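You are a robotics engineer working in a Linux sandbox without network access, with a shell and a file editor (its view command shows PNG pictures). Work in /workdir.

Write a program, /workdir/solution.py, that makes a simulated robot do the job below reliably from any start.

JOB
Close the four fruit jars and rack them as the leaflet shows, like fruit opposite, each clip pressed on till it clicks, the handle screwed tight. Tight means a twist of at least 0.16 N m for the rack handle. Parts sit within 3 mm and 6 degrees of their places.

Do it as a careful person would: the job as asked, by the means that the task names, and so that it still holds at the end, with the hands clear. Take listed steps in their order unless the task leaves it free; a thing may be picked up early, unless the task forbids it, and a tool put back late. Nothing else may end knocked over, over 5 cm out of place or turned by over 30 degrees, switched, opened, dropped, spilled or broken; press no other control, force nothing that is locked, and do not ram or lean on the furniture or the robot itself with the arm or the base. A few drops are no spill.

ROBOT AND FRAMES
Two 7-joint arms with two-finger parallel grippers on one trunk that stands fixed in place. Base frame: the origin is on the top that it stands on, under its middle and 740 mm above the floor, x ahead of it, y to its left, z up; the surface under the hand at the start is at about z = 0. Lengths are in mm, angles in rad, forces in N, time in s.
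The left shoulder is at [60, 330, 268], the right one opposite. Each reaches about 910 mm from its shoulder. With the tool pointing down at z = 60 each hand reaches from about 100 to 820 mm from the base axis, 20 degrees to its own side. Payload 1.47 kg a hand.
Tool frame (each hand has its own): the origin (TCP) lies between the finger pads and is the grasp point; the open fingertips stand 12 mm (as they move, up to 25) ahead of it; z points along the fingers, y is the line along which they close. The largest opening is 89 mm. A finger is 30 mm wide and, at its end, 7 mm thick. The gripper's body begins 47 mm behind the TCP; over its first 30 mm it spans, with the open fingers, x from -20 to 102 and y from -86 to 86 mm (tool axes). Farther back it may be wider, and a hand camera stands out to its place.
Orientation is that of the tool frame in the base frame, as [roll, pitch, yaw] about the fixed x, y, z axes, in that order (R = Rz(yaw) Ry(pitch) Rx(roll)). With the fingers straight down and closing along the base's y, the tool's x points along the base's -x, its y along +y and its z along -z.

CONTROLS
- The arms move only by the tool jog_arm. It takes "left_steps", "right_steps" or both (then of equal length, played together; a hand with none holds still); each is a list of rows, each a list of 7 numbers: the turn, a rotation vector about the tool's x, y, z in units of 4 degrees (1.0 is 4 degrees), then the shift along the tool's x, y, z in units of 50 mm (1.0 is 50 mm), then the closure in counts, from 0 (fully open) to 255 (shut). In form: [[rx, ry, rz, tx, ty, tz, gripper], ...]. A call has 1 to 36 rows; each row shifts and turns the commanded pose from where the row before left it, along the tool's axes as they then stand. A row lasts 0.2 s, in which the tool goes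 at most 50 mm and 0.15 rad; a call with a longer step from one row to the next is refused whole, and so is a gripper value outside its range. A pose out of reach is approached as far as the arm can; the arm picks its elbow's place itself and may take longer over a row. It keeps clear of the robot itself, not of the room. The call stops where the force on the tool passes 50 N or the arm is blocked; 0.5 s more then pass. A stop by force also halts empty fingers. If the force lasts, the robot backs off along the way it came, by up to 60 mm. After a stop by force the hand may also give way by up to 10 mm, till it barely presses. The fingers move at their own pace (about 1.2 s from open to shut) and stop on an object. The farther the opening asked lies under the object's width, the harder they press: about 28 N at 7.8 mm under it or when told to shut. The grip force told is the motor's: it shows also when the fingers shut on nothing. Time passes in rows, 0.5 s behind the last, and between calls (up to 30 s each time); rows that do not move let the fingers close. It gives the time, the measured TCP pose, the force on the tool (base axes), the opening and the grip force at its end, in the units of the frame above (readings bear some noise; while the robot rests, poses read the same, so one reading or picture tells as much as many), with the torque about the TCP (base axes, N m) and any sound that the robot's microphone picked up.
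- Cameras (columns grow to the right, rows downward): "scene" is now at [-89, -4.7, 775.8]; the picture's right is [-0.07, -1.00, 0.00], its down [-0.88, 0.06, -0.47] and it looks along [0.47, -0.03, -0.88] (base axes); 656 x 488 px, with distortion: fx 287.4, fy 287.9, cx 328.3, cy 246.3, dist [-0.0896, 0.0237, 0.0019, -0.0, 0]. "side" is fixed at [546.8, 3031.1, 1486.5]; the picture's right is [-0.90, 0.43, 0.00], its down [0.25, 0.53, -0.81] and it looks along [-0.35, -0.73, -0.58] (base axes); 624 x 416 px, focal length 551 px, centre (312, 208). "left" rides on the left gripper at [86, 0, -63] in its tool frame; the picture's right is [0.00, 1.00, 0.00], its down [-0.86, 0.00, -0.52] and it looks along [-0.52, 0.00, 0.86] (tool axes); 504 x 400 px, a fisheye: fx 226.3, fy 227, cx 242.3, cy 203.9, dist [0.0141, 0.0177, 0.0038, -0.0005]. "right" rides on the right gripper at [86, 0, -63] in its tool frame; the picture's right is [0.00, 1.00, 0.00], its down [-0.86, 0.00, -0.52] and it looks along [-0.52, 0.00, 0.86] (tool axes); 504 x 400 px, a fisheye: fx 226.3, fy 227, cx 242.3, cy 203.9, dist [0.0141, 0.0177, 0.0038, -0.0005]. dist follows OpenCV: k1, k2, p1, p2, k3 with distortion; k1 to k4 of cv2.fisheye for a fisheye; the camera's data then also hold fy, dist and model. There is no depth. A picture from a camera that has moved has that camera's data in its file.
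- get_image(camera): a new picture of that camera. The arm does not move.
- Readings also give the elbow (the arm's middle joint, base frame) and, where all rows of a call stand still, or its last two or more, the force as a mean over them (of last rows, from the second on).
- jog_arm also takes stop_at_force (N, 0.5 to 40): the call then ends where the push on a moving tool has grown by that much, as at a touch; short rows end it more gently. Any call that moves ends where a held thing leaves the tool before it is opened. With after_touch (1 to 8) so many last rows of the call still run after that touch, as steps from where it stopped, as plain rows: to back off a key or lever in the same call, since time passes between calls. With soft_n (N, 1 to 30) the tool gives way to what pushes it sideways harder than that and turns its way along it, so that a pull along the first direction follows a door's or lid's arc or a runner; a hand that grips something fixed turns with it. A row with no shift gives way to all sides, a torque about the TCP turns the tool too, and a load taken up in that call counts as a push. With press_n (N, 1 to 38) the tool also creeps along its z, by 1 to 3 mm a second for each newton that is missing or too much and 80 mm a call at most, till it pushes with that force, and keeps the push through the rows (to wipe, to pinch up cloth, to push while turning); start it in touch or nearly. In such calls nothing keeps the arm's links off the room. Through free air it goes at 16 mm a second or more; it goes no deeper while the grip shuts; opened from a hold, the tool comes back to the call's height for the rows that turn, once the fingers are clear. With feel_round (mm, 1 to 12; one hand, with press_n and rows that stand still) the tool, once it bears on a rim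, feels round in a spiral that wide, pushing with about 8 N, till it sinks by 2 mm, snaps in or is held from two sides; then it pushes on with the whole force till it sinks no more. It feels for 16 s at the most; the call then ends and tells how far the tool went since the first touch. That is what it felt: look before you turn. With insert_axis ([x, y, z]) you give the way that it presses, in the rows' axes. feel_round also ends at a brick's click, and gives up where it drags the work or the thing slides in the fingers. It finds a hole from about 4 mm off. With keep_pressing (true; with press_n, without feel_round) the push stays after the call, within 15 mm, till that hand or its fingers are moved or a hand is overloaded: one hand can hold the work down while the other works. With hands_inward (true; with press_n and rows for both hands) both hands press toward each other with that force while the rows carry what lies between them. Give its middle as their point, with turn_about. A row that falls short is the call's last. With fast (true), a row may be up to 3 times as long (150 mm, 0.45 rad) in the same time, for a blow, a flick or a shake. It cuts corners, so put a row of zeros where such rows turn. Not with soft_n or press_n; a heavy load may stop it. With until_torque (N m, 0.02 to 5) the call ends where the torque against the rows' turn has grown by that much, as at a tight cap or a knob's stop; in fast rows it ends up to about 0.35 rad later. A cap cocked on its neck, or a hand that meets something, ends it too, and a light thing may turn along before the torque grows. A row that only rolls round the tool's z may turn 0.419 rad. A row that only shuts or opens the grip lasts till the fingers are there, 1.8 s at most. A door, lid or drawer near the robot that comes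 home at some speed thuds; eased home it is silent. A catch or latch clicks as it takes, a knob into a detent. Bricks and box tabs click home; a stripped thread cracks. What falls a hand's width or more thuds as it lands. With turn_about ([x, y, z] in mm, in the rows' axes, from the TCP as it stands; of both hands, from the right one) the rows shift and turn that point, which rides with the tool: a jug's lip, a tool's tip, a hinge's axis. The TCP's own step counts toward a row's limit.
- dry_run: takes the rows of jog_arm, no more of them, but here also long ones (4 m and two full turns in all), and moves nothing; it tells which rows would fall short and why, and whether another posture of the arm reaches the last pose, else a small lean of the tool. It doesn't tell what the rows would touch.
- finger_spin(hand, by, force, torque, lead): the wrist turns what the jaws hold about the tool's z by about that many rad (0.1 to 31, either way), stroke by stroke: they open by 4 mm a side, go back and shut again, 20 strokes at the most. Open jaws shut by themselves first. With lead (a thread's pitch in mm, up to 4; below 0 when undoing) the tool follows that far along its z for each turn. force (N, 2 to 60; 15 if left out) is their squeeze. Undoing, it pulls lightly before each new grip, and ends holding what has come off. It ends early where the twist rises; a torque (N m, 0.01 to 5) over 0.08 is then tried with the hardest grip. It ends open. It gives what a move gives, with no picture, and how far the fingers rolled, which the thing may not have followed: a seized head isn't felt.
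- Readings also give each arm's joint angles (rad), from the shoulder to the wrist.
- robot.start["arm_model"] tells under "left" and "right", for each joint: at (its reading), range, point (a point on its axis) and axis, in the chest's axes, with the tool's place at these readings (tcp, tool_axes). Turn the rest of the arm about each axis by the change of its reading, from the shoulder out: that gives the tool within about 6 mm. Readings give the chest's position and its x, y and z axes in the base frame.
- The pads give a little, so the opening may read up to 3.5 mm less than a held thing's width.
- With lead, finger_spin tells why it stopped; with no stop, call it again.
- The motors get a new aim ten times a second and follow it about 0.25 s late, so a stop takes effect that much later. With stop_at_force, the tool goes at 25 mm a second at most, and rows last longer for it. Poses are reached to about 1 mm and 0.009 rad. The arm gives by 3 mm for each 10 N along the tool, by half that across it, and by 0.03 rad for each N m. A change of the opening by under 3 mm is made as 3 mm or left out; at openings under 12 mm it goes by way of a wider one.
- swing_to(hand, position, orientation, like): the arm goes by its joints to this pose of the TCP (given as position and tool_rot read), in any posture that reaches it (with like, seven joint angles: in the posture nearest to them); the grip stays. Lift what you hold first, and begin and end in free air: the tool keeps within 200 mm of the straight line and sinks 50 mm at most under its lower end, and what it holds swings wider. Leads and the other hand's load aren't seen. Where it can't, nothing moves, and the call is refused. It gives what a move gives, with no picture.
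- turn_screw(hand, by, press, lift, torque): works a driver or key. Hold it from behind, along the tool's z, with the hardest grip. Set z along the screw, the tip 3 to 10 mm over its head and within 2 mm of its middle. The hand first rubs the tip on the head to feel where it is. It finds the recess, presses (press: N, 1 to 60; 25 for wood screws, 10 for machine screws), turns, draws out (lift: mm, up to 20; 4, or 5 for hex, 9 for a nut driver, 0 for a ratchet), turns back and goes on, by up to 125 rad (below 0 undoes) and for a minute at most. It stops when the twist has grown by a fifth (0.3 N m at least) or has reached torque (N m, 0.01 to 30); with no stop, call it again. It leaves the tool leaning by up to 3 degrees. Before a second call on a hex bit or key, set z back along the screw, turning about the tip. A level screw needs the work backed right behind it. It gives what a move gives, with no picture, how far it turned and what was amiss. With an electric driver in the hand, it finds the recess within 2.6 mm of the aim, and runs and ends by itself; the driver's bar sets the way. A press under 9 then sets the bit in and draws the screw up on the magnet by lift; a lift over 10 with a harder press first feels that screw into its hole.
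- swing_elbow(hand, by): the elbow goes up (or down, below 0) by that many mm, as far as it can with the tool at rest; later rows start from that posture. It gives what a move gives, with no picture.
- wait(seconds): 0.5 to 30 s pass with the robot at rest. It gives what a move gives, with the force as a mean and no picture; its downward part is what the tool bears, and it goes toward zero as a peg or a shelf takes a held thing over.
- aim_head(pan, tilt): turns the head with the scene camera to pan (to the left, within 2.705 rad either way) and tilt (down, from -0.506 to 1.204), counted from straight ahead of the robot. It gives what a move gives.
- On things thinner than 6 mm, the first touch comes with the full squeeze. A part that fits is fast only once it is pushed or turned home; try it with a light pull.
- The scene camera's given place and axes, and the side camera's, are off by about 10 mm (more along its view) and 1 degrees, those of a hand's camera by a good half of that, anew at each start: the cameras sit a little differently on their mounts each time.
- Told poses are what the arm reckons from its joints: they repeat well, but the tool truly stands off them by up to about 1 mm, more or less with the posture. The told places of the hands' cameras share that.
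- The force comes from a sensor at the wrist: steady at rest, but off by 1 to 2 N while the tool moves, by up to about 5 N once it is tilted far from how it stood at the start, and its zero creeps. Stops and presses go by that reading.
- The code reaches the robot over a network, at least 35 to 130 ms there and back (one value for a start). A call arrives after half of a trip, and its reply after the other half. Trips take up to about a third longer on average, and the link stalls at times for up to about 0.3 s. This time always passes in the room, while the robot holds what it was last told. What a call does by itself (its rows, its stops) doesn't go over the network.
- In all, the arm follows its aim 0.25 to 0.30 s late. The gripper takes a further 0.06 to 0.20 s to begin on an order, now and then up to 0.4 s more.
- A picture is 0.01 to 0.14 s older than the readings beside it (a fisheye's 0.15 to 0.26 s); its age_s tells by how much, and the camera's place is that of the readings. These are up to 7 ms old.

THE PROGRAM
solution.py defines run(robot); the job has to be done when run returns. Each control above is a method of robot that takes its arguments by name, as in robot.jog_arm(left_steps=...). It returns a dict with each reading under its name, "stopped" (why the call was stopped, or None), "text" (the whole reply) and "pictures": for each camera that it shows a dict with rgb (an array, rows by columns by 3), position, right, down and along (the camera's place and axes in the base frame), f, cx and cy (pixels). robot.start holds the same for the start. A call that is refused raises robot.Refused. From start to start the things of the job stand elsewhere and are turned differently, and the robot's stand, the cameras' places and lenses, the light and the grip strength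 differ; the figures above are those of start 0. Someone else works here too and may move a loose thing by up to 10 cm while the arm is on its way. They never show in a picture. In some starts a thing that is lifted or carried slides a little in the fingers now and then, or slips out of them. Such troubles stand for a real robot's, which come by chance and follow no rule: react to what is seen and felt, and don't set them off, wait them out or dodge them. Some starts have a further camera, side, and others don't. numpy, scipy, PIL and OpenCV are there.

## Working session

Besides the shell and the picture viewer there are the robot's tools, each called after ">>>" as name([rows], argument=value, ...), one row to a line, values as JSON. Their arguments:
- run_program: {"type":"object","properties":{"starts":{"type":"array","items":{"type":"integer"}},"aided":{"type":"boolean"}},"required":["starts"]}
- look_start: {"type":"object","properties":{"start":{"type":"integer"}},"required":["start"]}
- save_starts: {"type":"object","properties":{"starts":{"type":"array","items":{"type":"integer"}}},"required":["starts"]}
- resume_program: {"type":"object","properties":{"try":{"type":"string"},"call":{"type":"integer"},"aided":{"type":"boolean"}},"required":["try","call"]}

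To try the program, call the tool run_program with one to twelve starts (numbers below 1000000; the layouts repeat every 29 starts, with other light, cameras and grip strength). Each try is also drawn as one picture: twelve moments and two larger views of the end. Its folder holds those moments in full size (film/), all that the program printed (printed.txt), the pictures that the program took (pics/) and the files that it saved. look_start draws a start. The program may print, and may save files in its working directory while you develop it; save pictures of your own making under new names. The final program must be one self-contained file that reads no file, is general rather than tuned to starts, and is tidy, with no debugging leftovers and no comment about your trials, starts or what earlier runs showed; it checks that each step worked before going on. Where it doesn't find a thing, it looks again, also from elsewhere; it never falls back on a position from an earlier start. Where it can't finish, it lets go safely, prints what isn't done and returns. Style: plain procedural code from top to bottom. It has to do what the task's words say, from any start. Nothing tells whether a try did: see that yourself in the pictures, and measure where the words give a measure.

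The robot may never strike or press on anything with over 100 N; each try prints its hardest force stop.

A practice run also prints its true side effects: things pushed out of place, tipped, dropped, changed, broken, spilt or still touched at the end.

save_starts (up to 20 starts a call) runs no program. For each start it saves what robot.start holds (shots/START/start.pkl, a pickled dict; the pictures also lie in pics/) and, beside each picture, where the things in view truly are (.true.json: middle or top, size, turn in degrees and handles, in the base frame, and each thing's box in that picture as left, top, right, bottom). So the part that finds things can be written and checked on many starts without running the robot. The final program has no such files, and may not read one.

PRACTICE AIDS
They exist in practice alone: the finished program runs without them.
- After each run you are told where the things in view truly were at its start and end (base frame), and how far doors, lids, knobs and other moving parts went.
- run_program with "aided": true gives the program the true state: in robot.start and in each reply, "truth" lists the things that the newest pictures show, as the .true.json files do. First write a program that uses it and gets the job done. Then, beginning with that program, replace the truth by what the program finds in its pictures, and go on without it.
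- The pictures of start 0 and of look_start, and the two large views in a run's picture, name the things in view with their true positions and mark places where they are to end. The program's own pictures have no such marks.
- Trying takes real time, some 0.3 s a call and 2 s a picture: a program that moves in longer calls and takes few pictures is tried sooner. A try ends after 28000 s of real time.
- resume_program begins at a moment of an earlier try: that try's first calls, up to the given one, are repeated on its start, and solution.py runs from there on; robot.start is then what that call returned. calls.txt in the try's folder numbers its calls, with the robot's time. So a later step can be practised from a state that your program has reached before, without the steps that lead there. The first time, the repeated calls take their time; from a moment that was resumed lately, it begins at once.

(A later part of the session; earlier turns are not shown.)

```bash
cd /workdir && cat src/p1_motion.py
```

```text
"""Close four fruit jars and rack them: jars, rings, lids, clips, then the handle.

Lengths are in mm and forces in N. A pose is a pair (position, rotation matrix).
"""
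import cv2
import numpy as np
from scipy import ndimage
from scipy.optimize import least_squares
from scipy.spatial.transform import Rotation

HANDS = ("left", "right")
UP = np.array([0.0, 0.0, 1.0])
DOWN = np.diag([-1.0, 1.0, -1.0])
OPEN = 88.8
CAMERA_AT = np.array([86.0, 0.0, -63.0])
SIGHT_LINE = np.array([-0.342, 0.0, 0.9397])  # from the camera, clear of the fingers
LENS_EDGE = 0.47  # cosine of the widest angle at which a hand's camera is of use
MAST = np.array([(20 - 0.15 * z, 0, z, 55) for z in range(10, 850, 70)], float)
WALL_GAP = 18.0  # the wall stands at least this far off the bench's edge
STAND_DEPTH = 195.0  # from the leaflets' feet to the bench's back edge
LEAFLET_LEAN, LEAFLET_TOP = np.radians(20), 325.0
FIXED_POSTS = np.array([(60, 330, 66, 12), (60, 330, 52, 190), (60, -330, 66, 12), (60, -330, 52, 190),
                        (0, 0, 60, 200)], float)
CLUTTER_AREA, CELL = ((-60, 760), (-850, 750)), 6.0
HANDLE_LENGTH = 134.6  # from its foot to the middle of its bar
CLIP_LEG = 28.5  # from its feet to its top plate
HOVER = 85.0  # how far above its work a hand stops to look

SOCKETS = np.array([(44, 44, 8), (-44, 44, 8), (-44, -44, 8), (44, -44, 8)], float)
HOLES = np.array([s + (x, y, 0) for s in SOCKETS for x, y in ((0, 0), (14, 0), (0, 14), (-14, 0), (0, -14))])
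JARS = ("cherry", "plum")
SEATS = {"cherry": 8, "plum": 8, "ring": 68, "lid": 71, "clip": 58}  # the height of a racked part's underside
HEIGHTS = {"cherry": 69, "plum": 69, "ring": 3, "lid": 14, "clip": 42}
STUD_TOP = 28.6

state = {}  # the robot, its last reading, and per hand: model, aim, opening, load, camera
world = {}  # what has been seen: walls, obstacles, the rack and the parts


class Trouble(Exception):
    """A step did not work out; the caller may look again and retry."""


# ---------------------------------------------------------------- geometry

def turn(axis, degrees):
    return Rotation.from_rotvec(np.asarray(axis, float) * np.radians(degrees)).as_matrix()


def unit(v):
    return v / (np.linalg.norm(v, axis=-1, keepdims=True) + 1e-12)


def heading(degrees):
    return np.array([np.cos(np.radians(degrees)), np.sin(np.radians(degrees)), 0.0])


def bearing(v):
    return float(np.degrees(np.arctan2(v[1], v[0])))


def at_height(p, z):
    return np.array([p[0], p[1], z], float)


def apart(p, q):
    return float(np.hypot(p[0] - q[0], p[1] - q[1]))


def angle_between(r0, r1):
    return float(np.degrees(Rotation.from_matrix(r0.T @ r1).magnitude()))


def tip_reach(width):
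    """How far the fingertips stand ahead of the TCP at this opening."""
    return float(np.interp(width, [0, 6, 16, 26, 37, 47, 58, 68, 78, 89],
                           [23.9, 24.3, 24.8, 24.6, 23.9, 23.0, 21.2, 18.8, 15.8, 11.8]))


# ---------------------------------------------------------------- kinematics

def load_arm(start, hand):
    model = start["arm_model"][hand]
    chest = np.array(start["chest position"])
    axes = unit(np.array(model["axis"]))
    cross = np.array([np.cross(np.eye(3), axis) for axis in axes])
    return {"at": np.array(model["at"]), "range": np.array(model["range"]), "axes": axes,
            "points": np.array(model["point"]) + chest, "cross": cross, "cross2": cross @ cross,
            "tcp": np.array(model["tcp"]) + chest, "side": float(np.sign(axes[0, 2])),
            "tool": Rotation.from_matrix(np.array(model["tool_axes"]).T).as_matrix()}


def forward(hand, q):
    """Tool positions, tool rotations, joint points and joint axes for rows of joint angles."""
    arm = state[hand]["arm"]
    change = (np.atleast_2d(q) - arm["at"])[:, :, None, None]
    n = len(change)
    rot, shift = np.tile(np.eye(3), (n, 1, 1)), np.zeros((n, 3))
    points, axes = np.empty((n, 7, 3)), np.empty((n, 7, 3))
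    for j in range(7):
        points[:, j] = rot @ arm["points"][j] + shift
        axes[:, j] = rot @ arm["axes"][j]
        rot = rot @ (np.eye(3) + np.sin(change[:, j]) * arm["cross"][j]
                     + (1 - np.cos(change[:, j])) * arm["cross2"][j])
        shift = points[:, j] - rot @ arm["points"][j]
    return rot @ arm["tcp"] + shift, rot @ arm["tool"], points, axes


def inverse(hand, p, r, q, steps=25):
    """Joint angles for the poses (p, r) from the guesses q; the third joint keeps its guess."""
    q = np.array(np.atleast_2d(q), float)
    for _ in range(steps):
        now_p, now_r, points, axes = forward(hand, q)
        twist = Rotation.from_matrix(r @ now_r.transpose(0, 2, 1)).as_rotvec()
        error = np.concatenate([(p - now_p) / 300, twist], 1)
        jac = np.concatenate([np.cross(axes, now_p[:, None] - points) / 300, axes], 2)
        jac[:, 2] = 0
        gram = jac.transpose(0, 2, 1) @ jac + 3e-4 * np.eye(6)
        step = (jac @ np.linalg.solve(gram, error[..., None]))[..., 0]
        q += step * np.minimum(1, 0.5 / (np.abs(step).max(1, keepdims=True) + 1e-9))
    q[:, ::2] = (q[:, ::2] + np.pi) % (2 * np.pi) - np.pi
    return q, (np.abs(error).max(1) < 2e-3) & (limit_margin(hand, q) > 0.1)


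def limit_margin(hand, q):
    limits = state[hand]["arm"]["range"]
    return np.minimum(q - limits[:, 0], limits[:, 1] - q).min(-1)


def postures(hand, p, r):
    """Elbow-up postures for the poses (p, r): their joint angles and the pose each belongs to."""
    arm = state[hand]["arm"]
    wrist = p - 250 * r[:, :, 2] - arm["points"][0]
    facing = arm["side"] * np.arctan2(wrist[:, 1], wrist[:, 0])
    styles = [(0.0, roll) for roll in (0.0, 1.6, -1.6, 3.0)] + [(s, 0.0) for s in (0.5, -0.5, 1.0, -1.0)]
    guesses = np.array([[a - 0.8 * swivel, -0.2, swivel, 2.0, roll, 1.0 if abs(roll) < 2 else -0.8, 0.0]
                        for a in facing for swivel, roll in styles])
    index = np.repeat(np.arange(len(p)), len(styles))
    _, now_r, _, axes = forward(hand, guesses)
    twist = Rotation.from_matrix(r[index] @ now_r.transpose(0, 2, 1)).as_rotvec()
    guesses[:, 6] = (twist * axes[:, 6]).sum(1)
    q, good = inverse(hand, p[index], r[index], guesses)
    good &= (q[:, 3] > 0.55) & (np.abs(q[:, 0]) < 2.5)
    return q[good], index[good]


def awkwardness(hand, q):
    """A cost that is small for plain postures away from the joints' ends and full stretch."""
    return (0.5 * np.abs(q[:, 2]) + 0.3 * np.abs(q[:, 4]) + 4 * np.maximum(0, 0.45 - limit_margin(hand, q))
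            + 2 * np.maximum(0, 1.0 - q[:, 3]) + np.maximum(0, 0.3 - q[:, 5]))


# ---------------------------------------------------------------- clearance

def hand_balls(width):
    """The gripper and its camera as balls (x, y, z, radius) in the tool frame."""
    tip, y = tip_reach(width), width / 2
    balls = [(0, 0, -150, 42), (0, 0, -112, 40), (86, 0, -72, 22), (48, 0, -92, 16), (0, 0, -67, 21)]
    for s in (-1, 1):
        balls += [(x, s * (y + 3.5), tip - back, 4) for x in (-11, 0, 11) for back in (4, 13)]
        balls += [(x, s * (y + 6), tip - 28, 7) for x in (-8, 8)]
        balls += [(0, s * (y + 10), tip - 46, 15), (0, s * (44 + y / 2), -62, 20), (0, s * 30, -80, 26)]
    return np.array(balls, float)


def place_balls(balls, p, r):
    centres = p[:, None] + np.einsum("nij,kj->nki", r, balls[:, :3])
    return centres, balls[:, 3]


def arm_balls(hand, q):
    """The arm's links as balls, from the shoulder to the wrist, and the tool poses."""
    p, r, points, axes = forward(hand, q)
    side = state[hand]["arm"]["side"]
    shoulder, elbow, wrist, flange = points[:, 1], points[:, 3], points[:, 5], points[:, 6]
    upper, fore, z = axes[:, 2] * side, axes[:, 4] * side, r[:, :, 2]
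    a2, a4, a6 = axes[:, 1] * side, axes[:, 3] * side, axes[:, 5] * side
    root = wrist - 342.5 * fore
    balls = [(shoulder, 56), (shoulder + 85 * a2, 56), (shoulder + 85 * a2 + 80 * upper, 56),
             (shoulder + 25 * a2 + 135 * upper, 56), (shoulder + 190 * upper, 50),
             (shoulder + 250 * upper, 54), (elbow, 56), (elbow - 85 * a4, 56),
             (root + 70 * fore - 75 * a4, 56), (root + 120 * fore - 10 * a4, 54), (root + 180 * fore, 46),
             (root + 235 * fore, 44), (root + 285 * fore - 60 * a6, 34), (wrist - 60 * a6, 42), (wrist, 48),
             (flange - 125 * z, 40), (flange - 90 * z, 47), (flange - 45 * z, 44)]
    return np.stack([c for c, _ in balls], 1), np.array([size for _, size in balls], float), p, r


def gap_to_room(centres, radii, skip=()):
    """Per row, the least gap from the balls to the walls, the leaflets, the clutter and the parts."""
    parts = [part for part in world["parts"] if not any(part is skipped for skipped in skip)]
    cells = (centres - (CLUTTER_AREA[0][0], CLUTTER_AREA[1][0], 0)) / CELL
    gap = ndimage.map_coordinates(world["clutter"], cells.transpose(2, 0, 1), order=1, mode="nearest")
    for planes in world["solids"] + [planes for part in parts for planes in solids_of(part)]:
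        gap = np.minimum(gap, (centres @ planes[:, :3].T - planes[:, 3]).max(-1))
    for posts in [FIXED_POSTS[:2], FIXED_POSTS[2:4], FIXED_POSTS[4:]] + [np.array(posts_of(part)) for part in parts]:
        extent = np.ptp(posts[:, :2], axis=0).max() + posts[:, 2].max()
        near = ((np.abs(centres[..., :2] - posts[0, :2]).max(-1) < extent + radii + 40)
                & (centres[..., 2] < posts[:, 3].max() + radii + 40))
        points = centres[near][:, None]
        side = np.hypot(points[..., 0] - posts[:, 0], points[..., 1] - posts[:, 1]) - posts[:, 2]
        above = points[..., 2] - posts[:, 3]
        outside = np.hypot(np.maximum(side, 0), np.maximum(above, 0))
        gap[near] = np.minimum(gap[near], (outside + np.minimum(np.maximum(side, above), 0)).min(1))
    return np.minimum((gap - radii).min(1), 40)


def gap_between(centres, radii, others, other_radii):
    distance = np.linalg.norm(centres[:, :, None] - others[..., None, :, :], axis=-1)
    return (distance - radii[:, None] - other_radii).min((1, 2))


def hand_gap(p, r, width, skip=()):
    """The gripper's gap to the room and the bench; only the fingers may come down to the bench."""
    centres, radii = place_balls(hand_balls(width), p, r)
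    floor = (centres[:, :, 2] - radii)[:, radii > 10].min(1)
    return np.minimum(gap_to_room(centres, radii, skip), floor)


def arm_gap(hand, q):
    """The gap of the arm's links to the room, and of arm and gripper to the rest of the robot."""
    centres, radii, p, r = arm_balls(hand, q)
    gap = np.minimum(gap_to_room(centres[:, 2:], radii[2:]), (centres[:, 4:, 2] - radii[4:]).min(1)) - 8
    balls = hand_balls(60)
    grip, grip_radii = place_balls(balls[balls[:, 3] > 10], p, r)
    whole, whole_radii = np.concatenate([centres[:, 2:], grip], 1), np.r_[radii[2:], grip_radii]
    gap = np.minimum(gap, gap_between(whole[:, 10:], whole_radii[10:], centres[:, :5], radii[:5]) - 8)
    gap = np.minimum(gap, gap_between(grip, grip_radii, centres[:, 5:12], radii[5:12]))
    links, link_radii, other_p, other_r = arm_balls(other(hand), state[other(hand)]["rest"])
    fingers, finger_radii = place_balls(balls[balls[:, 3] > 10], other_p, other_r)
    rest = np.concatenate([links[0], fingers[0], MAST[2:, :3]])
    return np.minimum(gap, gap_between(whole, whole_radii, rest, np.r_[link_radii, finger_radii, MAST[2:, 3]]) - 25)


def travel_gap(hand, q):
    """The least gap of arm, gripper and load at each posture; negative too where a load would tip."""
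    p, r, _, _ = forward(hand, q)
    load = state[hand]["load"]
    balls = hand_balls(reading(hand, "grip_width"))
    balls = np.concatenate([balls[balls[:, 3] > 5], [[0, 0, 12, 16]]] + ([load["balls"]] if load else []))
    centres, radii = place_balls(balls, p, r)
    gap = np.minimum(gap_to_room(centres, radii), (centres[:, :, 2] - radii).min(1) - 50)
    if load and load["level"]:
        gap = np.minimum(gap, (r[:, 2] @ load["rot"][:, 2] - np.cos(np.radians(11))) * 3000)
    return np.minimum(gap, arm_gap(hand, q))


# ---------------------------------------------------------------- moving

def command(name, **arguments):
    try:
        reply = getattr(state["robot"], name)(**arguments)
    except state["robot"].Refused as refusal:
        raise Trouble(f"{name} was refused: {refusal}") from None
    if "left_position" in reply:
        state["reading"] = reply
    return reply


def reading(hand, name):
    return state["reading"][f"{hand}_{name}"]


def joints(hand):
    return np.array(reading(hand, "joint angles"))


def pose(hand):
    return np.array(reading(hand, "position")), Rotation.from_euler("xyz", reading(hand, "tool_rot")).as_matrix()


def counts(width):
    return float(np.clip(255 * (1 - width / OPEN), 0, 255))


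def grip(hand, width):
    """Drive the fingers to this opening (0: the hardest grip) and return the opening they reach."""
    state[hand]["opening"] = width
    reply = command("jog_arm", **{f"{hand}_steps": [[0, 0, 0, 0, 0, 0, counts(width)]]})
    if reply["stopped"]:
        state[hand]["aim"] = pose(hand)
    return reading(hand, "grip_width")


def glide(hand, p, r=None, step=25.0, **options):
    """Move the tool on a straight line; returns the reply, whose "stopped" tells of a touch."""
    p0, r0 = state[hand]["aim"]
    r = r0 if r is None else r
    twist = Rotation.from_matrix(r0.T @ r).as_rotvec()
    n = int(np.clip(np.ceil(max(np.linalg.norm(p - p0) / step, np.linalg.norm(twist) / 0.1)), 1, 36))
    rows = [[*(np.degrees(twist / n) / 4).tolist(),
             *((p - p0) @ r0 @ Rotation.from_rotvec(twist * i / n).as_matrix() / n / 50).tolist(),
             counts(state[hand]["opening"])] for i in range(n)]
    reply = command("jog_arm", **{f"{hand}_steps": rows}, **options)
    short = "out of reach" in reply["text"]
    state[hand]["aim"] = pose(hand) if reply["stopped"] or short else (np.array(p, float), r)
    if short and np.linalg.norm(pose(hand)[0] - p) > 3 and not reply["stopped"]:
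        raise Trouble("the arm falls short")
    return reply


def settle(hand, p, r, point=0 * UP):
    """Go with care to a nearby pose, and take out the error that is left at a point of the tool."""
    if glide(hand, p, r, step=8.0, stop_at_force=8)["stopped"]:
        raise Trouble("the hand met something")
    for _ in range(2):
        error = p - pose(hand)[0] + (r - pose(hand)[1]) @ point
        if np.linalg.norm(error) > 0.4:
            glide(hand, state[hand]["aim"][0] + error)


def shift(hand, way, **options):
    return glide(hand, state[hand]["aim"][0] + way, **options)


def feel(hand, way, force):
    """Move slowly, stopping at a touch of about that force; tells whether there was one."""
    return bool(shift(hand, way, step=2.0, stop_at_force=force)["stopped"])


def line_of(q0, q1):
    return np.linspace(q0, q1, int(np.abs(q1 - q0).max() / 0.07) + 3)


def free_legs(hand, legs, floors):
    """Which straight legs in joint space keep their distance; near tight ends less is asked."""
    lines = [line_of(a, b) for a, b in legs]
    q = np.concatenate(lines)
    wanted = np.full(len(q), 22.0)
    for end, gap in floors:
        wanted = np.minimum(wanted, gap - 2 + 25 * np.abs(q - end)[:, :6].max(1))
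    bad = travel_gap(hand, q) < wanted
    return np.array([not part.any() for part in np.split(bad, np.cumsum([len(line) for line in lines])[:-1])])


def find_route(hand, goal):
    """Postures that lead to the goal: straight, else by way of one or two raised postures."""
    start = joints(hand)
    floors = list(zip((start, goal), travel_gap(hand, np.array([start, goal]))))
    if free_legs(hand, [(start, goal)], floors)[0]:
        return [goal]
    random = np.random.default_rng(0)
    for spread in (0.15, 0.4, 0.8):
        share = random.uniform(0, 1, (60, 7))
        share[:30] = share[:30, :1].round()
        via = start + share * (goal - start)
        p, r, _, _ = forward(hand, via)
        p += random.normal(0, 150 * spread, p.shape) + UP * random.uniform(20, 200, (60, 1))
        load = state[hand]["load"]
        if load and load["level"]:
            r = np.array([turn(UP, bearing(x)) @ load["rot"].T for x in r @ load["rot"][:, 0]])
        via[:, 2] += random.normal(0, spread, 60)
        via, good = inverse(hand, p, r, via, 15)
        via = via[good & (travel_gap(hand, via) > 25)]
        if not len(via):
            continue
        firsts = via[free_legs(hand, [(start, v) for v in via], floors)]
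        lasts = via[free_legs(hand, [(v, goal) for v in via], floors)]
        length = lambda a, b: np.abs(a - start).sum() + np.abs(b - a).sum() + np.abs(goal - b).sum()
        pairs = sorted(((a, b) for a in firsts for b in lasts), key=lambda pair: length(*pair))[:60]
        if pairs:
            for (a, b), free in zip(pairs, free_legs(hand, pairs, floors)):
                if free:
                    return [a, goal] if np.allclose(a, b) else [a, b, goal]
    raise Trouble("no clear way for the arm")


def travel(hand, goal, p, r):
    """Swing the arm through free air into the posture goal, which holds the tool at (p, r)."""
    stops = [joints(hand)]
    for q in find_route(hand, goal):
        reach = np.abs(q - stops[-1]) / [0.9, 0.7, 0.9, 0.9, 1.5, 1.2, 2.6]
        stops += list(np.linspace(stops[-1], q, int(reach.max()) + 2)[1:])
    places, turns, _, _ = forward(hand, np.array(stops))
    places[-1], turns[-1] = p, r
    for q, place, rot in list(zip(stops, places, turns))[1:]:
        reply = command("swing_to", hand=hand, position=place.tolist(), like=q.tolist(),
                        orientation=Rotation.from_matrix(rot).as_euler("xyz").tolist())
        state[hand]["aim"] = pose(hand) if reply["stopped"] else (place, rot)
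        if reply["stopped"]:
            raise Trouble(reply["stopped"])


def rank_poses(hand, options, skip=(), least=1.0, most=40):
    """Sort out the options that the arm can take up; the best come first.

    An option holds the working pose "p", "r", the way "back" from it to where the hand hovers,
    the fingers' "opening" and a "cost". Those returned also hold the hovering posture "q", and
    a cost raised by tight gaps and awkward postures.
    """
    if not options:
        return []
    p, r, back, opening = (np.array([o[key] for o in options]) for key in ("p", "r", "back", "opening"))
    gap = np.zeros(len(options))
    for width in set(opening):
        same = opening == width
        gap[same] = np.min([hand_gap((p + share * back)[same], r[same], width, skip) for share in (0, 0.15, 0.5, 1)], 0)
    cost = np.array([o["cost"] for o in options]) + 12 / (np.maximum(gap, 0) + 2)
    order = [i for i in np.argsort(cost) if gap[i] >= least]
    ranked = []
    for first in range(0, min(len(order), 6 * most), most):
        chosen = np.array(order[first:first + most])
        low, index = postures(hand, p[chosen], r[chosen])
        if not len(low):
            continue
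        index = chosen[index]
        high, good = inverse(hand, p[index] + back[index], r[index], low, 12)
        room = np.minimum(arm_gap(hand, low), arm_gap(hand, high))
        total = (cost[index] + np.maximum(awkwardness(hand, low), awkwardness(hand, high))
                 + 10 / (np.maximum(room, 0) + 5) + 0.06 * np.abs(high - joints(hand)).sum(1))
        good &= (room > 0) & (np.abs(high - low).max(1) < 1.0)
        ranked += [{**options[index[k]], "q": high[k], "cost": total[k], "gap": gap[index[k]], "number": index[k]}
                   for k in np.flatnonzero(good)]
        if len({o["number"] for o in ranked}) >= 6:
            break
    return sorted(ranked, key=lambda o: o["cost"])


def hover_at(hand, ranked, what):
    """Travel to the hovering pose of the first option that works, and return that option."""
    reason = "out of reach"
    for option in ranked[:6]:
        try:
            travel(hand, option["q"], option["p"] + option["back"], option["r"])
            return option
        except Trouble as trouble:
            reason = str(trouble)
            if "held thing" in reason:
                raise
    raise Trouble(f"can't get to {what}: {reason}")
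```

```bash
cd /workdir && cat src/p2_camera.py src/p3_room.py
```

```text
# ---------------------------------------------------------------- cameras

def camera_pose(view, offset=None):
    """Where the camera of a view truly was, given how it sits on its mount."""
    offset = state[view["hand"]]["mount"] if offset is None else offset
    return view["place"] + view["axes"] @ offset[:3], view["axes"] @ Rotation.from_rotvec(offset[3:]).as_matrix()


def project(view, points, offset=None):
    """The pixels at which a fisheye view shows these points."""
    eye, axes = camera_pose(view, offset)
    local = (points - eye) @ axes
    across = np.hypot(local[..., 0], local[..., 1]) + 1e-9
    angle = np.arctan2(across, local[..., 2])
    radius = angle * np.polyval([*view["dist"][::-1], 1], np.minimum(angle, 1.4) ** 2)
    return local[..., :2] * (radius / across)[..., None] * view["focal"] + view["centre"]


def pixel_rays(view):
    """For each pixel of a view, the direction it looks in, in the camera's axes."""
    rows, columns = view["rgb"].shape[:2]
    flat = (np.dstack(np.meshgrid(np.arange(columns), np.arange(rows))) - view["centre"]) / view["focal"]
    radius = np.linalg.norm(flat, axis=-1) + 1e-9
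    angle = radius
    for _ in range(6):
        angle = radius / np.polyval([*view["dist"][::-1], 1], angle ** 2)
    return np.dstack([flat * (np.sin(angle) / radius)[..., None], np.cos(angle)]).astype(np.float32)


def covered(view, centres, radii):
    """The pixels of a view that these balls cover."""
    eye, axes = camera_pose(view)
    local = (centres - eye) @ axes
    distance = np.linalg.norm(local, axis=1)
    outside = distance > radii + 5
    limit = np.sqrt(1 - (radii[outside] / distance[outside]) ** 2).astype(np.float32)
    rays = state[view["hand"]]["rays"][::2, ::2]
    mask = (rays @ unit(local[outside]).T.astype(np.float32) > limit).any(-1)
    return cv2.resize(mask.astype(np.uint8), view["rgb"].shape[1::-1], interpolation=cv2.INTER_NEAREST) > 0


def make_view(hand, picture):
    """A hand camera's picture as brightness and two hues, blank where the robot itself is in it."""
    axes = Rotation.from_matrix(np.array([picture[key] for key in ("right", "down", "along")]).T).as_matrix()
    view = {"hand": hand, "rgb": picture["rgb"], "place": np.array(picture["position"]), "axes": axes,
            "focal": np.array([picture["f"], picture["fy"]]), "centre": np.array([picture["cx"], picture["cy"]]),
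            "dist": np.array(picture["dist"]), "pose": pose(hand)}
    if "rays" not in state[hand]:
        state[hand]["rays"] = pixel_rays(view)
    red, green, blue = np.log(picture["rgb"].astype(np.float32) + 6).transpose(2, 0, 1)
    view["colour"] = np.dstack([(red + green + blue) / 3, red - green, green - blue])
    hidden = covered(view, *robot_balls(hand)) | (state[hand]["rays"][..., 2] < LENS_EDGE)
    view["colour"][hidden] = np.nan
    if "wood" not in state[hand]:
        state[hand]["wood"] = wood_colour(view)
    view["colour"] -= state[hand]["wood"]
    fringe = cv2.dilate(hidden.astype(np.uint8), np.ones((25, 25))) > 0
    black = cv2.morphologyEx((view["colour"][..., 0] < -1.0).astype(np.uint8), cv2.MORPH_OPEN, np.ones((3, 3)))
    black &= (np.abs(cv2.blur(red - blue, (5, 5))) < 0.3) & fringe
    if not state[hand]["mount"].any():
        view["colour"][cv2.dilate(black, np.ones((5, 5))) > 0] = np.nan
    return view


def robot_balls(looking):
    """Both arms, their bases and the mast as balls that cover them in the looking hand's view."""
    parts = [MAST, [(60, y, z, 68) for y in (-330, 330) for z in (10, 70, 130, 190)]]
    for hand in HANDS:
        links, radii, p, r = arm_balls(hand, joints(hand))
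        balls = hand_balls(reading(hand, "grip_width"))
        if hand == looking:
            p, r = (part[None] for part in pose(hand))
            balls = finger_cover(reading(hand, "grip_width"))
        else:
            balls[:, 3] += 12
        parts += [np.c_[links[0], radii + 6][:12 if hand == looking else None],
                  np.c_[place_balls(balls, p, r)[0][0], balls[:, 3]]]
    balls = np.concatenate(parts)
    return balls[:, :3], balls[:, 3]


def finger_cover(width):
    """Balls in the tool frame that hide the hand's own fingers and body from its camera."""
    tip, y = tip_reach(width), width / 2
    balls = [(0, side, -70, 36) for side in (-40, -20, 0, 20, 40)]
    for s in (-1, 1):
        balls += [(x, s * (y + 4 + back / 12), tip - back, 5.5 + back / 12)
                  for x in (-12, -6, 0, 6, 12) for back in range(3, 40, 5)]
        balls += [(x, s * (y + 12), tip - 48, 15) for x in (-8, 8)]
        balls += [(x, s * (y * (1 - k / 6) + 12 + 14 * k), tip - 48 - 9 * k, 15) for x in (-8, 8) for k in (1, 2, 3)]
    return np.array(balls, float)


def wood_colour(view):
    """The commonest colour of the bench in front of the robot, which other colours are told against."""
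    colours = sample(view, bench_grid((50, 550), (-480, 400), 5)).reshape(-1, 3)
    colours = colours[np.isfinite(colours[:, 0])]
    middle = np.median(colours[colours[:, 2] > np.median(colours[:, 2]) - 0.05], 0)
    for _ in range(5):
        middle = np.median(colours[np.abs(colours - middle)[:, 1:].max(1) < 0.1], 0)
    return middle


def take_view(hand):
    return make_view(hand, command("get_image", camera=hand)["pictures"][hand])


def sample(view, points, image=None):
    """What a view (or an image made from it) shows at these points; NaN where it shows nothing."""
    image = view["colour"] if image is None else image
    pixels = project(view, points).reshape(-1, 2).astype(np.float32)
    padded = np.resize(pixels, (len(pixels) // 1000 + 1, 1000, 2))
    values = cv2.remap(image, padded, None, cv2.INTER_LINEAR, borderValue=(np.nan,) * 4)
    return values.reshape(-1, *image.shape[2:])[:len(pixels)].reshape(points.shape[:-1] + image.shape[2:])


def bench_grid(xs, ys, step, z=0.0):
    x, y = np.meshgrid(np.arange(*xs, step), np.arange(*ys, step), indexing="ij")
    return np.dstack([x, y, np.full(x.shape, float(z))])


def ramp(values, zero, one):
    return np.clip((values - zero) / (one - zero), 0, 1)


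def mean_seen(values, axis=-1, least=0.4):
    """The mean of what is not NaN; it fades where less than that share was seen."""
    seen = np.isfinite(values)
    return np.where(seen, values, 0).sum(axis) / np.maximum(seen.sum(axis), least * values.shape[axis])


def best_fit(score, start, reach, step, rounds=3):
    """The parameters near start that score highest, and their score: a wide grid, then finer ones."""
    best, reach, step = np.array(start, float), np.array(reach, float), np.array(step, float)
    for _ in range(rounds + 1):
        ranges = [np.arange(-(a // b), a // b + 1) * b for a, b in zip(reach, step)]
        tries = best + np.stack(np.meshgrid(*ranges, indexing="ij"), -1).reshape(-1, len(best))
        scores = np.concatenate([score(part) for part in np.array_split(tries, len(tries) // 1500 + 1)])
        best = tries[scores.argmax()]
        reach, step = np.where(reach > 0, step * 0.81, 0), step * 0.4
    return best, float(scores.max())


def laid_out(points, poses):
    """A thing's points (x, y, z) for each of the poses (x, y, yaw in degrees)."""
    cos, sin = (f(np.radians(poses[:, 2:3])) for f in (np.cos, np.sin))
    x = poses[:, :1] + cos * points[:, 0] - sin * points[:, 1]
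    y = poses[:, 1:2] + sin * points[:, 0] + cos * points[:, 1]
    return np.stack([x, y, np.broadcast_to(points[:, 2], x.shape)], -1)


def circle(radius, z, count=48):
    angles = np.arange(count) * 2 * np.pi / count
    return np.c_[radius * np.cos(angles), radius * np.sin(angles), np.full(count, float(z))]


# ---------------------------------------------------------------- the room

def find_edge(views, outward, offsets, stretch):
    """The straight line where the wood ends, going outward: its normal, its offset and its clearness."""
    offsets, found = np.arange(*offsets, 3.0), []
    for angle in np.arange(-6, 6.1, 1.0):
        normal = heading(outward + angle)
        points = offsets[:, None, None] * normal + np.arange(*stretch, 8.0)[:, None] * np.cross(UP, normal)
        steps = []
        for view in views:
            colour = sample(view, points)
            wood = colour[..., 2] + 0.2 * np.minimum(colour[..., 0], 0.1)
            steps.append(np.clip(wood[:-4] - wood[4:], -0.1, 0.2) * (colour[:-4, :, 2] > -0.15))
        steps = np.concatenate(steps, 1)
        score = ndimage.gaussian_filter1d(np.nansum(steps, 1) / (np.isfinite(steps).sum(1) + 25), 1)
        found.append((normal, offsets[score.argmax() + 2], score.max()))
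    return max(found, key=lambda edge: edge[2])


def find_leaflets(views, normal, foot):
    """The stretches along the line of their feet that the leaflets take up."""
    along = np.arange(-900, 1000, 5.0)
    points = (foot + np.arange(6, 16, 3))[:, None, None] * normal + along[:, None] * np.cross(UP, normal)
    paper = np.concatenate([sample(view, points)[..., 2] for view in views])
    paper = np.where(np.isfinite(paper).any(0), mean_seen(np.where(np.isnan(paper), np.nan, paper < -0.17), 0, 1e-3), 1)
    labels, count = ndimage.label(ndimage.binary_closing(paper > 0.5, np.ones(8)))
    spans = [along[labels == k + 1] for k in range(count)]
    return [(span[0] - 3, span[-1] + 3) for span in spans if len(span) > 16]


def map_room(views):
    """Put the walls and the leaflets, which lean back on their stands, into the world."""
    side, edge, clear = find_edge(views, -90, (400, 950), (0, 700))
    if clear < 0.04:
        side, edge = heading(-90), 60 - min(pose("right")[0][1], -400)
    ahead, foot, clear = find_edge(views, 0, (420, 680), (-edge + 200, 500))
    world["solids"] = [np.array([[*-side, -edge - WALL_GAP]]), np.array([[*-ahead, -foot - STAND_DEPTH]])]
    world["bench"] = {"side": side, "edge": edge, "ahead": ahead, "foot": foot, "leaflets": []}
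    left = np.cross(UP, ahead)
    face = UP * np.sin(LEAFLET_LEAN) - ahead * np.cos(LEAFLET_LEAN)
    for low, high in find_leaflets(views, ahead, foot) if clear > 0.04 else []:
        if high > -edge + 30:
            world["bench"]["leaflets"].append((low, high))
            world["solids"].append(np.array([[*face, face @ ahead * (foot - 2)], [*left, high], [*-left, -low],
                                             [*UP, LEAFLET_TOP]]))


def on_bench(points, margin=0.0):
    """Whether these points lie over the open part of the bench, by that margin."""
    bench = world["bench"]
    depth, along = points @ bench["ahead"], points @ np.cross(UP, bench["ahead"])
    inside = (points @ bench["side"] < bench["edge"] - margin) & (depth < bench["foot"] + STAND_DEPTH - margin)
    inside &= points[..., 0] > -60 + margin
    for low, high in bench["leaflets"]:
        inside &= (depth < bench["foot"] - margin) | (along < low - margin) | (along > high + margin)
    return inside


def blank_leaflets(view):
    """Blank out the leaflets in a view, for their drawings look like the parts."""
    eye, axes = camera_pose(view)
    rays = state[view["hand"]]["rays"][::2, ::2] @ axes.T.astype(np.float32)
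    back = world["solids"][1] * -1
    for planes in world["solids"][2:]:
        planes = np.concatenate([planes, back, [(*-UP, 0)]])
        speed = rays @ planes[:, :3].T
        when = (planes[:, 3] - planes[:, :3] @ eye) / (speed + 1e-9)
        inside = np.where(speed < 0, when, 0).max(-1) < np.where(speed > 0, when, 1e9).min(-1)
        view["colour"][np.kron(inside, np.ones((2, 2), bool))[:view["rgb"].shape[0], :view["rgb"].shape[1]]] = np.nan
    return view


def mosaic(views, image_of, grid):
    """The mean of a feature over the views, at the points of a grid."""
    return mean_seen(np.array([sample(view, grid, image_of(view)) for view in views]), 0, 1e-3)


def peaks(score, grid, least, spacing):
    """The grid points at which the score peaks, with their scores, highest first."""
    size = int(spacing / (grid[1, 0, 0] - grid[0, 0, 0])) * 2 + 1
    found = np.argwhere((score == ndimage.maximum_filter(score, size)) & (score > least))
    return sorted(((grid[i, j], float(score[i, j])) for i, j in found), key=lambda peak: -peak[1])


def disc_mean(image, step, inner, outer):
    """For each cell of an image, the mean over a ring with these radii about it."""
    reach = np.arange(-(outer // step), outer // step + 1) * step
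    radius = np.hypot(*np.meshgrid(reach, reach))
    kernel = ((radius >= inner) & (radius <= outer)).astype(np.float32)
    return cv2.filter2D(image.astype(np.float32), -1, kernel / kernel.sum(), borderType=cv2.BORDER_CONSTANT)


# ---------------------------------------------------------------- the rack

def greyness(view):
    red, yellow = view["colour"][..., 1], view["colour"][..., 2]
    return np.minimum(ramp(yellow, -0.05, -0.25), np.minimum(ramp(red, 0.05, -0.05), ramp(red, -0.36, -0.28)))


def hole_darkness(view):
    light = view["colour"][..., 0]
    filled = np.nan_to_num(light, nan=-3)
    around = cv2.morphologyEx(cv2.GaussianBlur(filled, (0, 0), 1), cv2.MORPH_CLOSE, np.ones((15, 15)))
    return 1 - np.exp(np.minimum(light - around, 0))


def spot_rack(views):
    """Where the rack's grey plate roughly is, or None."""
    grid = bench_grid((0, 750), (-850, 650), 5, 6)
    grey = mosaic(views, greyness, grid) * on_bench(grid)
    found = peaks(disc_mean(grey, 5, 0, 95) - disc_mean(grey, 5, 105, 125), grid, 0.3, 100)
    return found[0][0] if found else None


def hole_score(view, holes):
    """A function that tells how well these holes in the rack's sockets fit a view for rows of (x, y, yaw)."""
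    dark = hole_darkness(view)
    rims = np.concatenate([holes + step for step in circle(6.5, 0, 4) @ turn(UP, 45)])
    return lambda poses: (mean_seen(sample(view, laid_out(holes, poses), dark))
                          - mean_seen(sample(view, laid_out(rims, poses), dark)))


def fit_holes(view, start, reach):
    """The empty rack's pose (x, y, yaw) in one view, and how well it fits."""
    return best_fit(hole_score(view, HOLES), start, reach, (2.5, 2.5, 2.5), 2)


def sockets():
    rack = world["rack"]
    return rack["at"] + SOCKETS @ turn(UP, rack["yaw"]).T


def hole_pixels(view, rack):
    """Which of the rack's holes a view shows clearly, and at which pixels."""
    dark, numbers, pixels = hole_darkness(view), [], []
    patch = bench_grid((-6, 6.1), (-6, 6.1), 0.5)
    patch = patch[np.linalg.norm(patch, axis=-1) <= 6]
    for number, hole in enumerate(laid_out(HOLES, rack[None])[0]):
        for _ in range(3):
            values = sample(view, hole + patch, dark)
            weights = np.clip(values / (values.max() + 1e-6) - 0.35, 0, 0.35)
            if not (values.max() > 0.25 and 0.12 < (weights > 0.15).mean() < 0.55):
                break
            step = weights @ patch / weights.sum()
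            hole = hole + step
        else:
            if np.linalg.norm(step) < 0.25:
                numbers.append(number)
                pixels.append(project(view, hole))
    return numbers, np.array(pixels).reshape(-1, 2)


def fit_mount(views, rack):
    """From several views of the empty rack: how the camera sits, the rack's pose, and the misfit."""
    hand, seen = views[0]["hand"], []
    for view in views:
        rough, score = fit_holes(view, rack, (20, 20, 8))
        if score > 0.1:
            seen.append((view, *hole_pixels(view, rough)))
    seen = [(view, numbers, pixels) for view, numbers, pixels in seen if len(numbers) >= 6]
    if len(seen) < 3:
        raise Trouble("the rack's holes don't show")

    def misfit(x):
        holes = laid_out(HOLES, x[None, 6:])[0]
        errors = [(project(view, holes[numbers], x[:6]) - pixels).ravel() for view, numbers, pixels in seen]
        return np.concatenate(errors + [x[:6] / [20, 20, 20, 0.03, 0.03, 0.03]])

    result = least_squares(misfit, np.r_[state[hand]["mount"], rack], loss="cauchy", f_scale=0.5, x_scale="jac")
    return result.x[:6], result.x[6:], float(np.median(np.abs(result.fun)))
```

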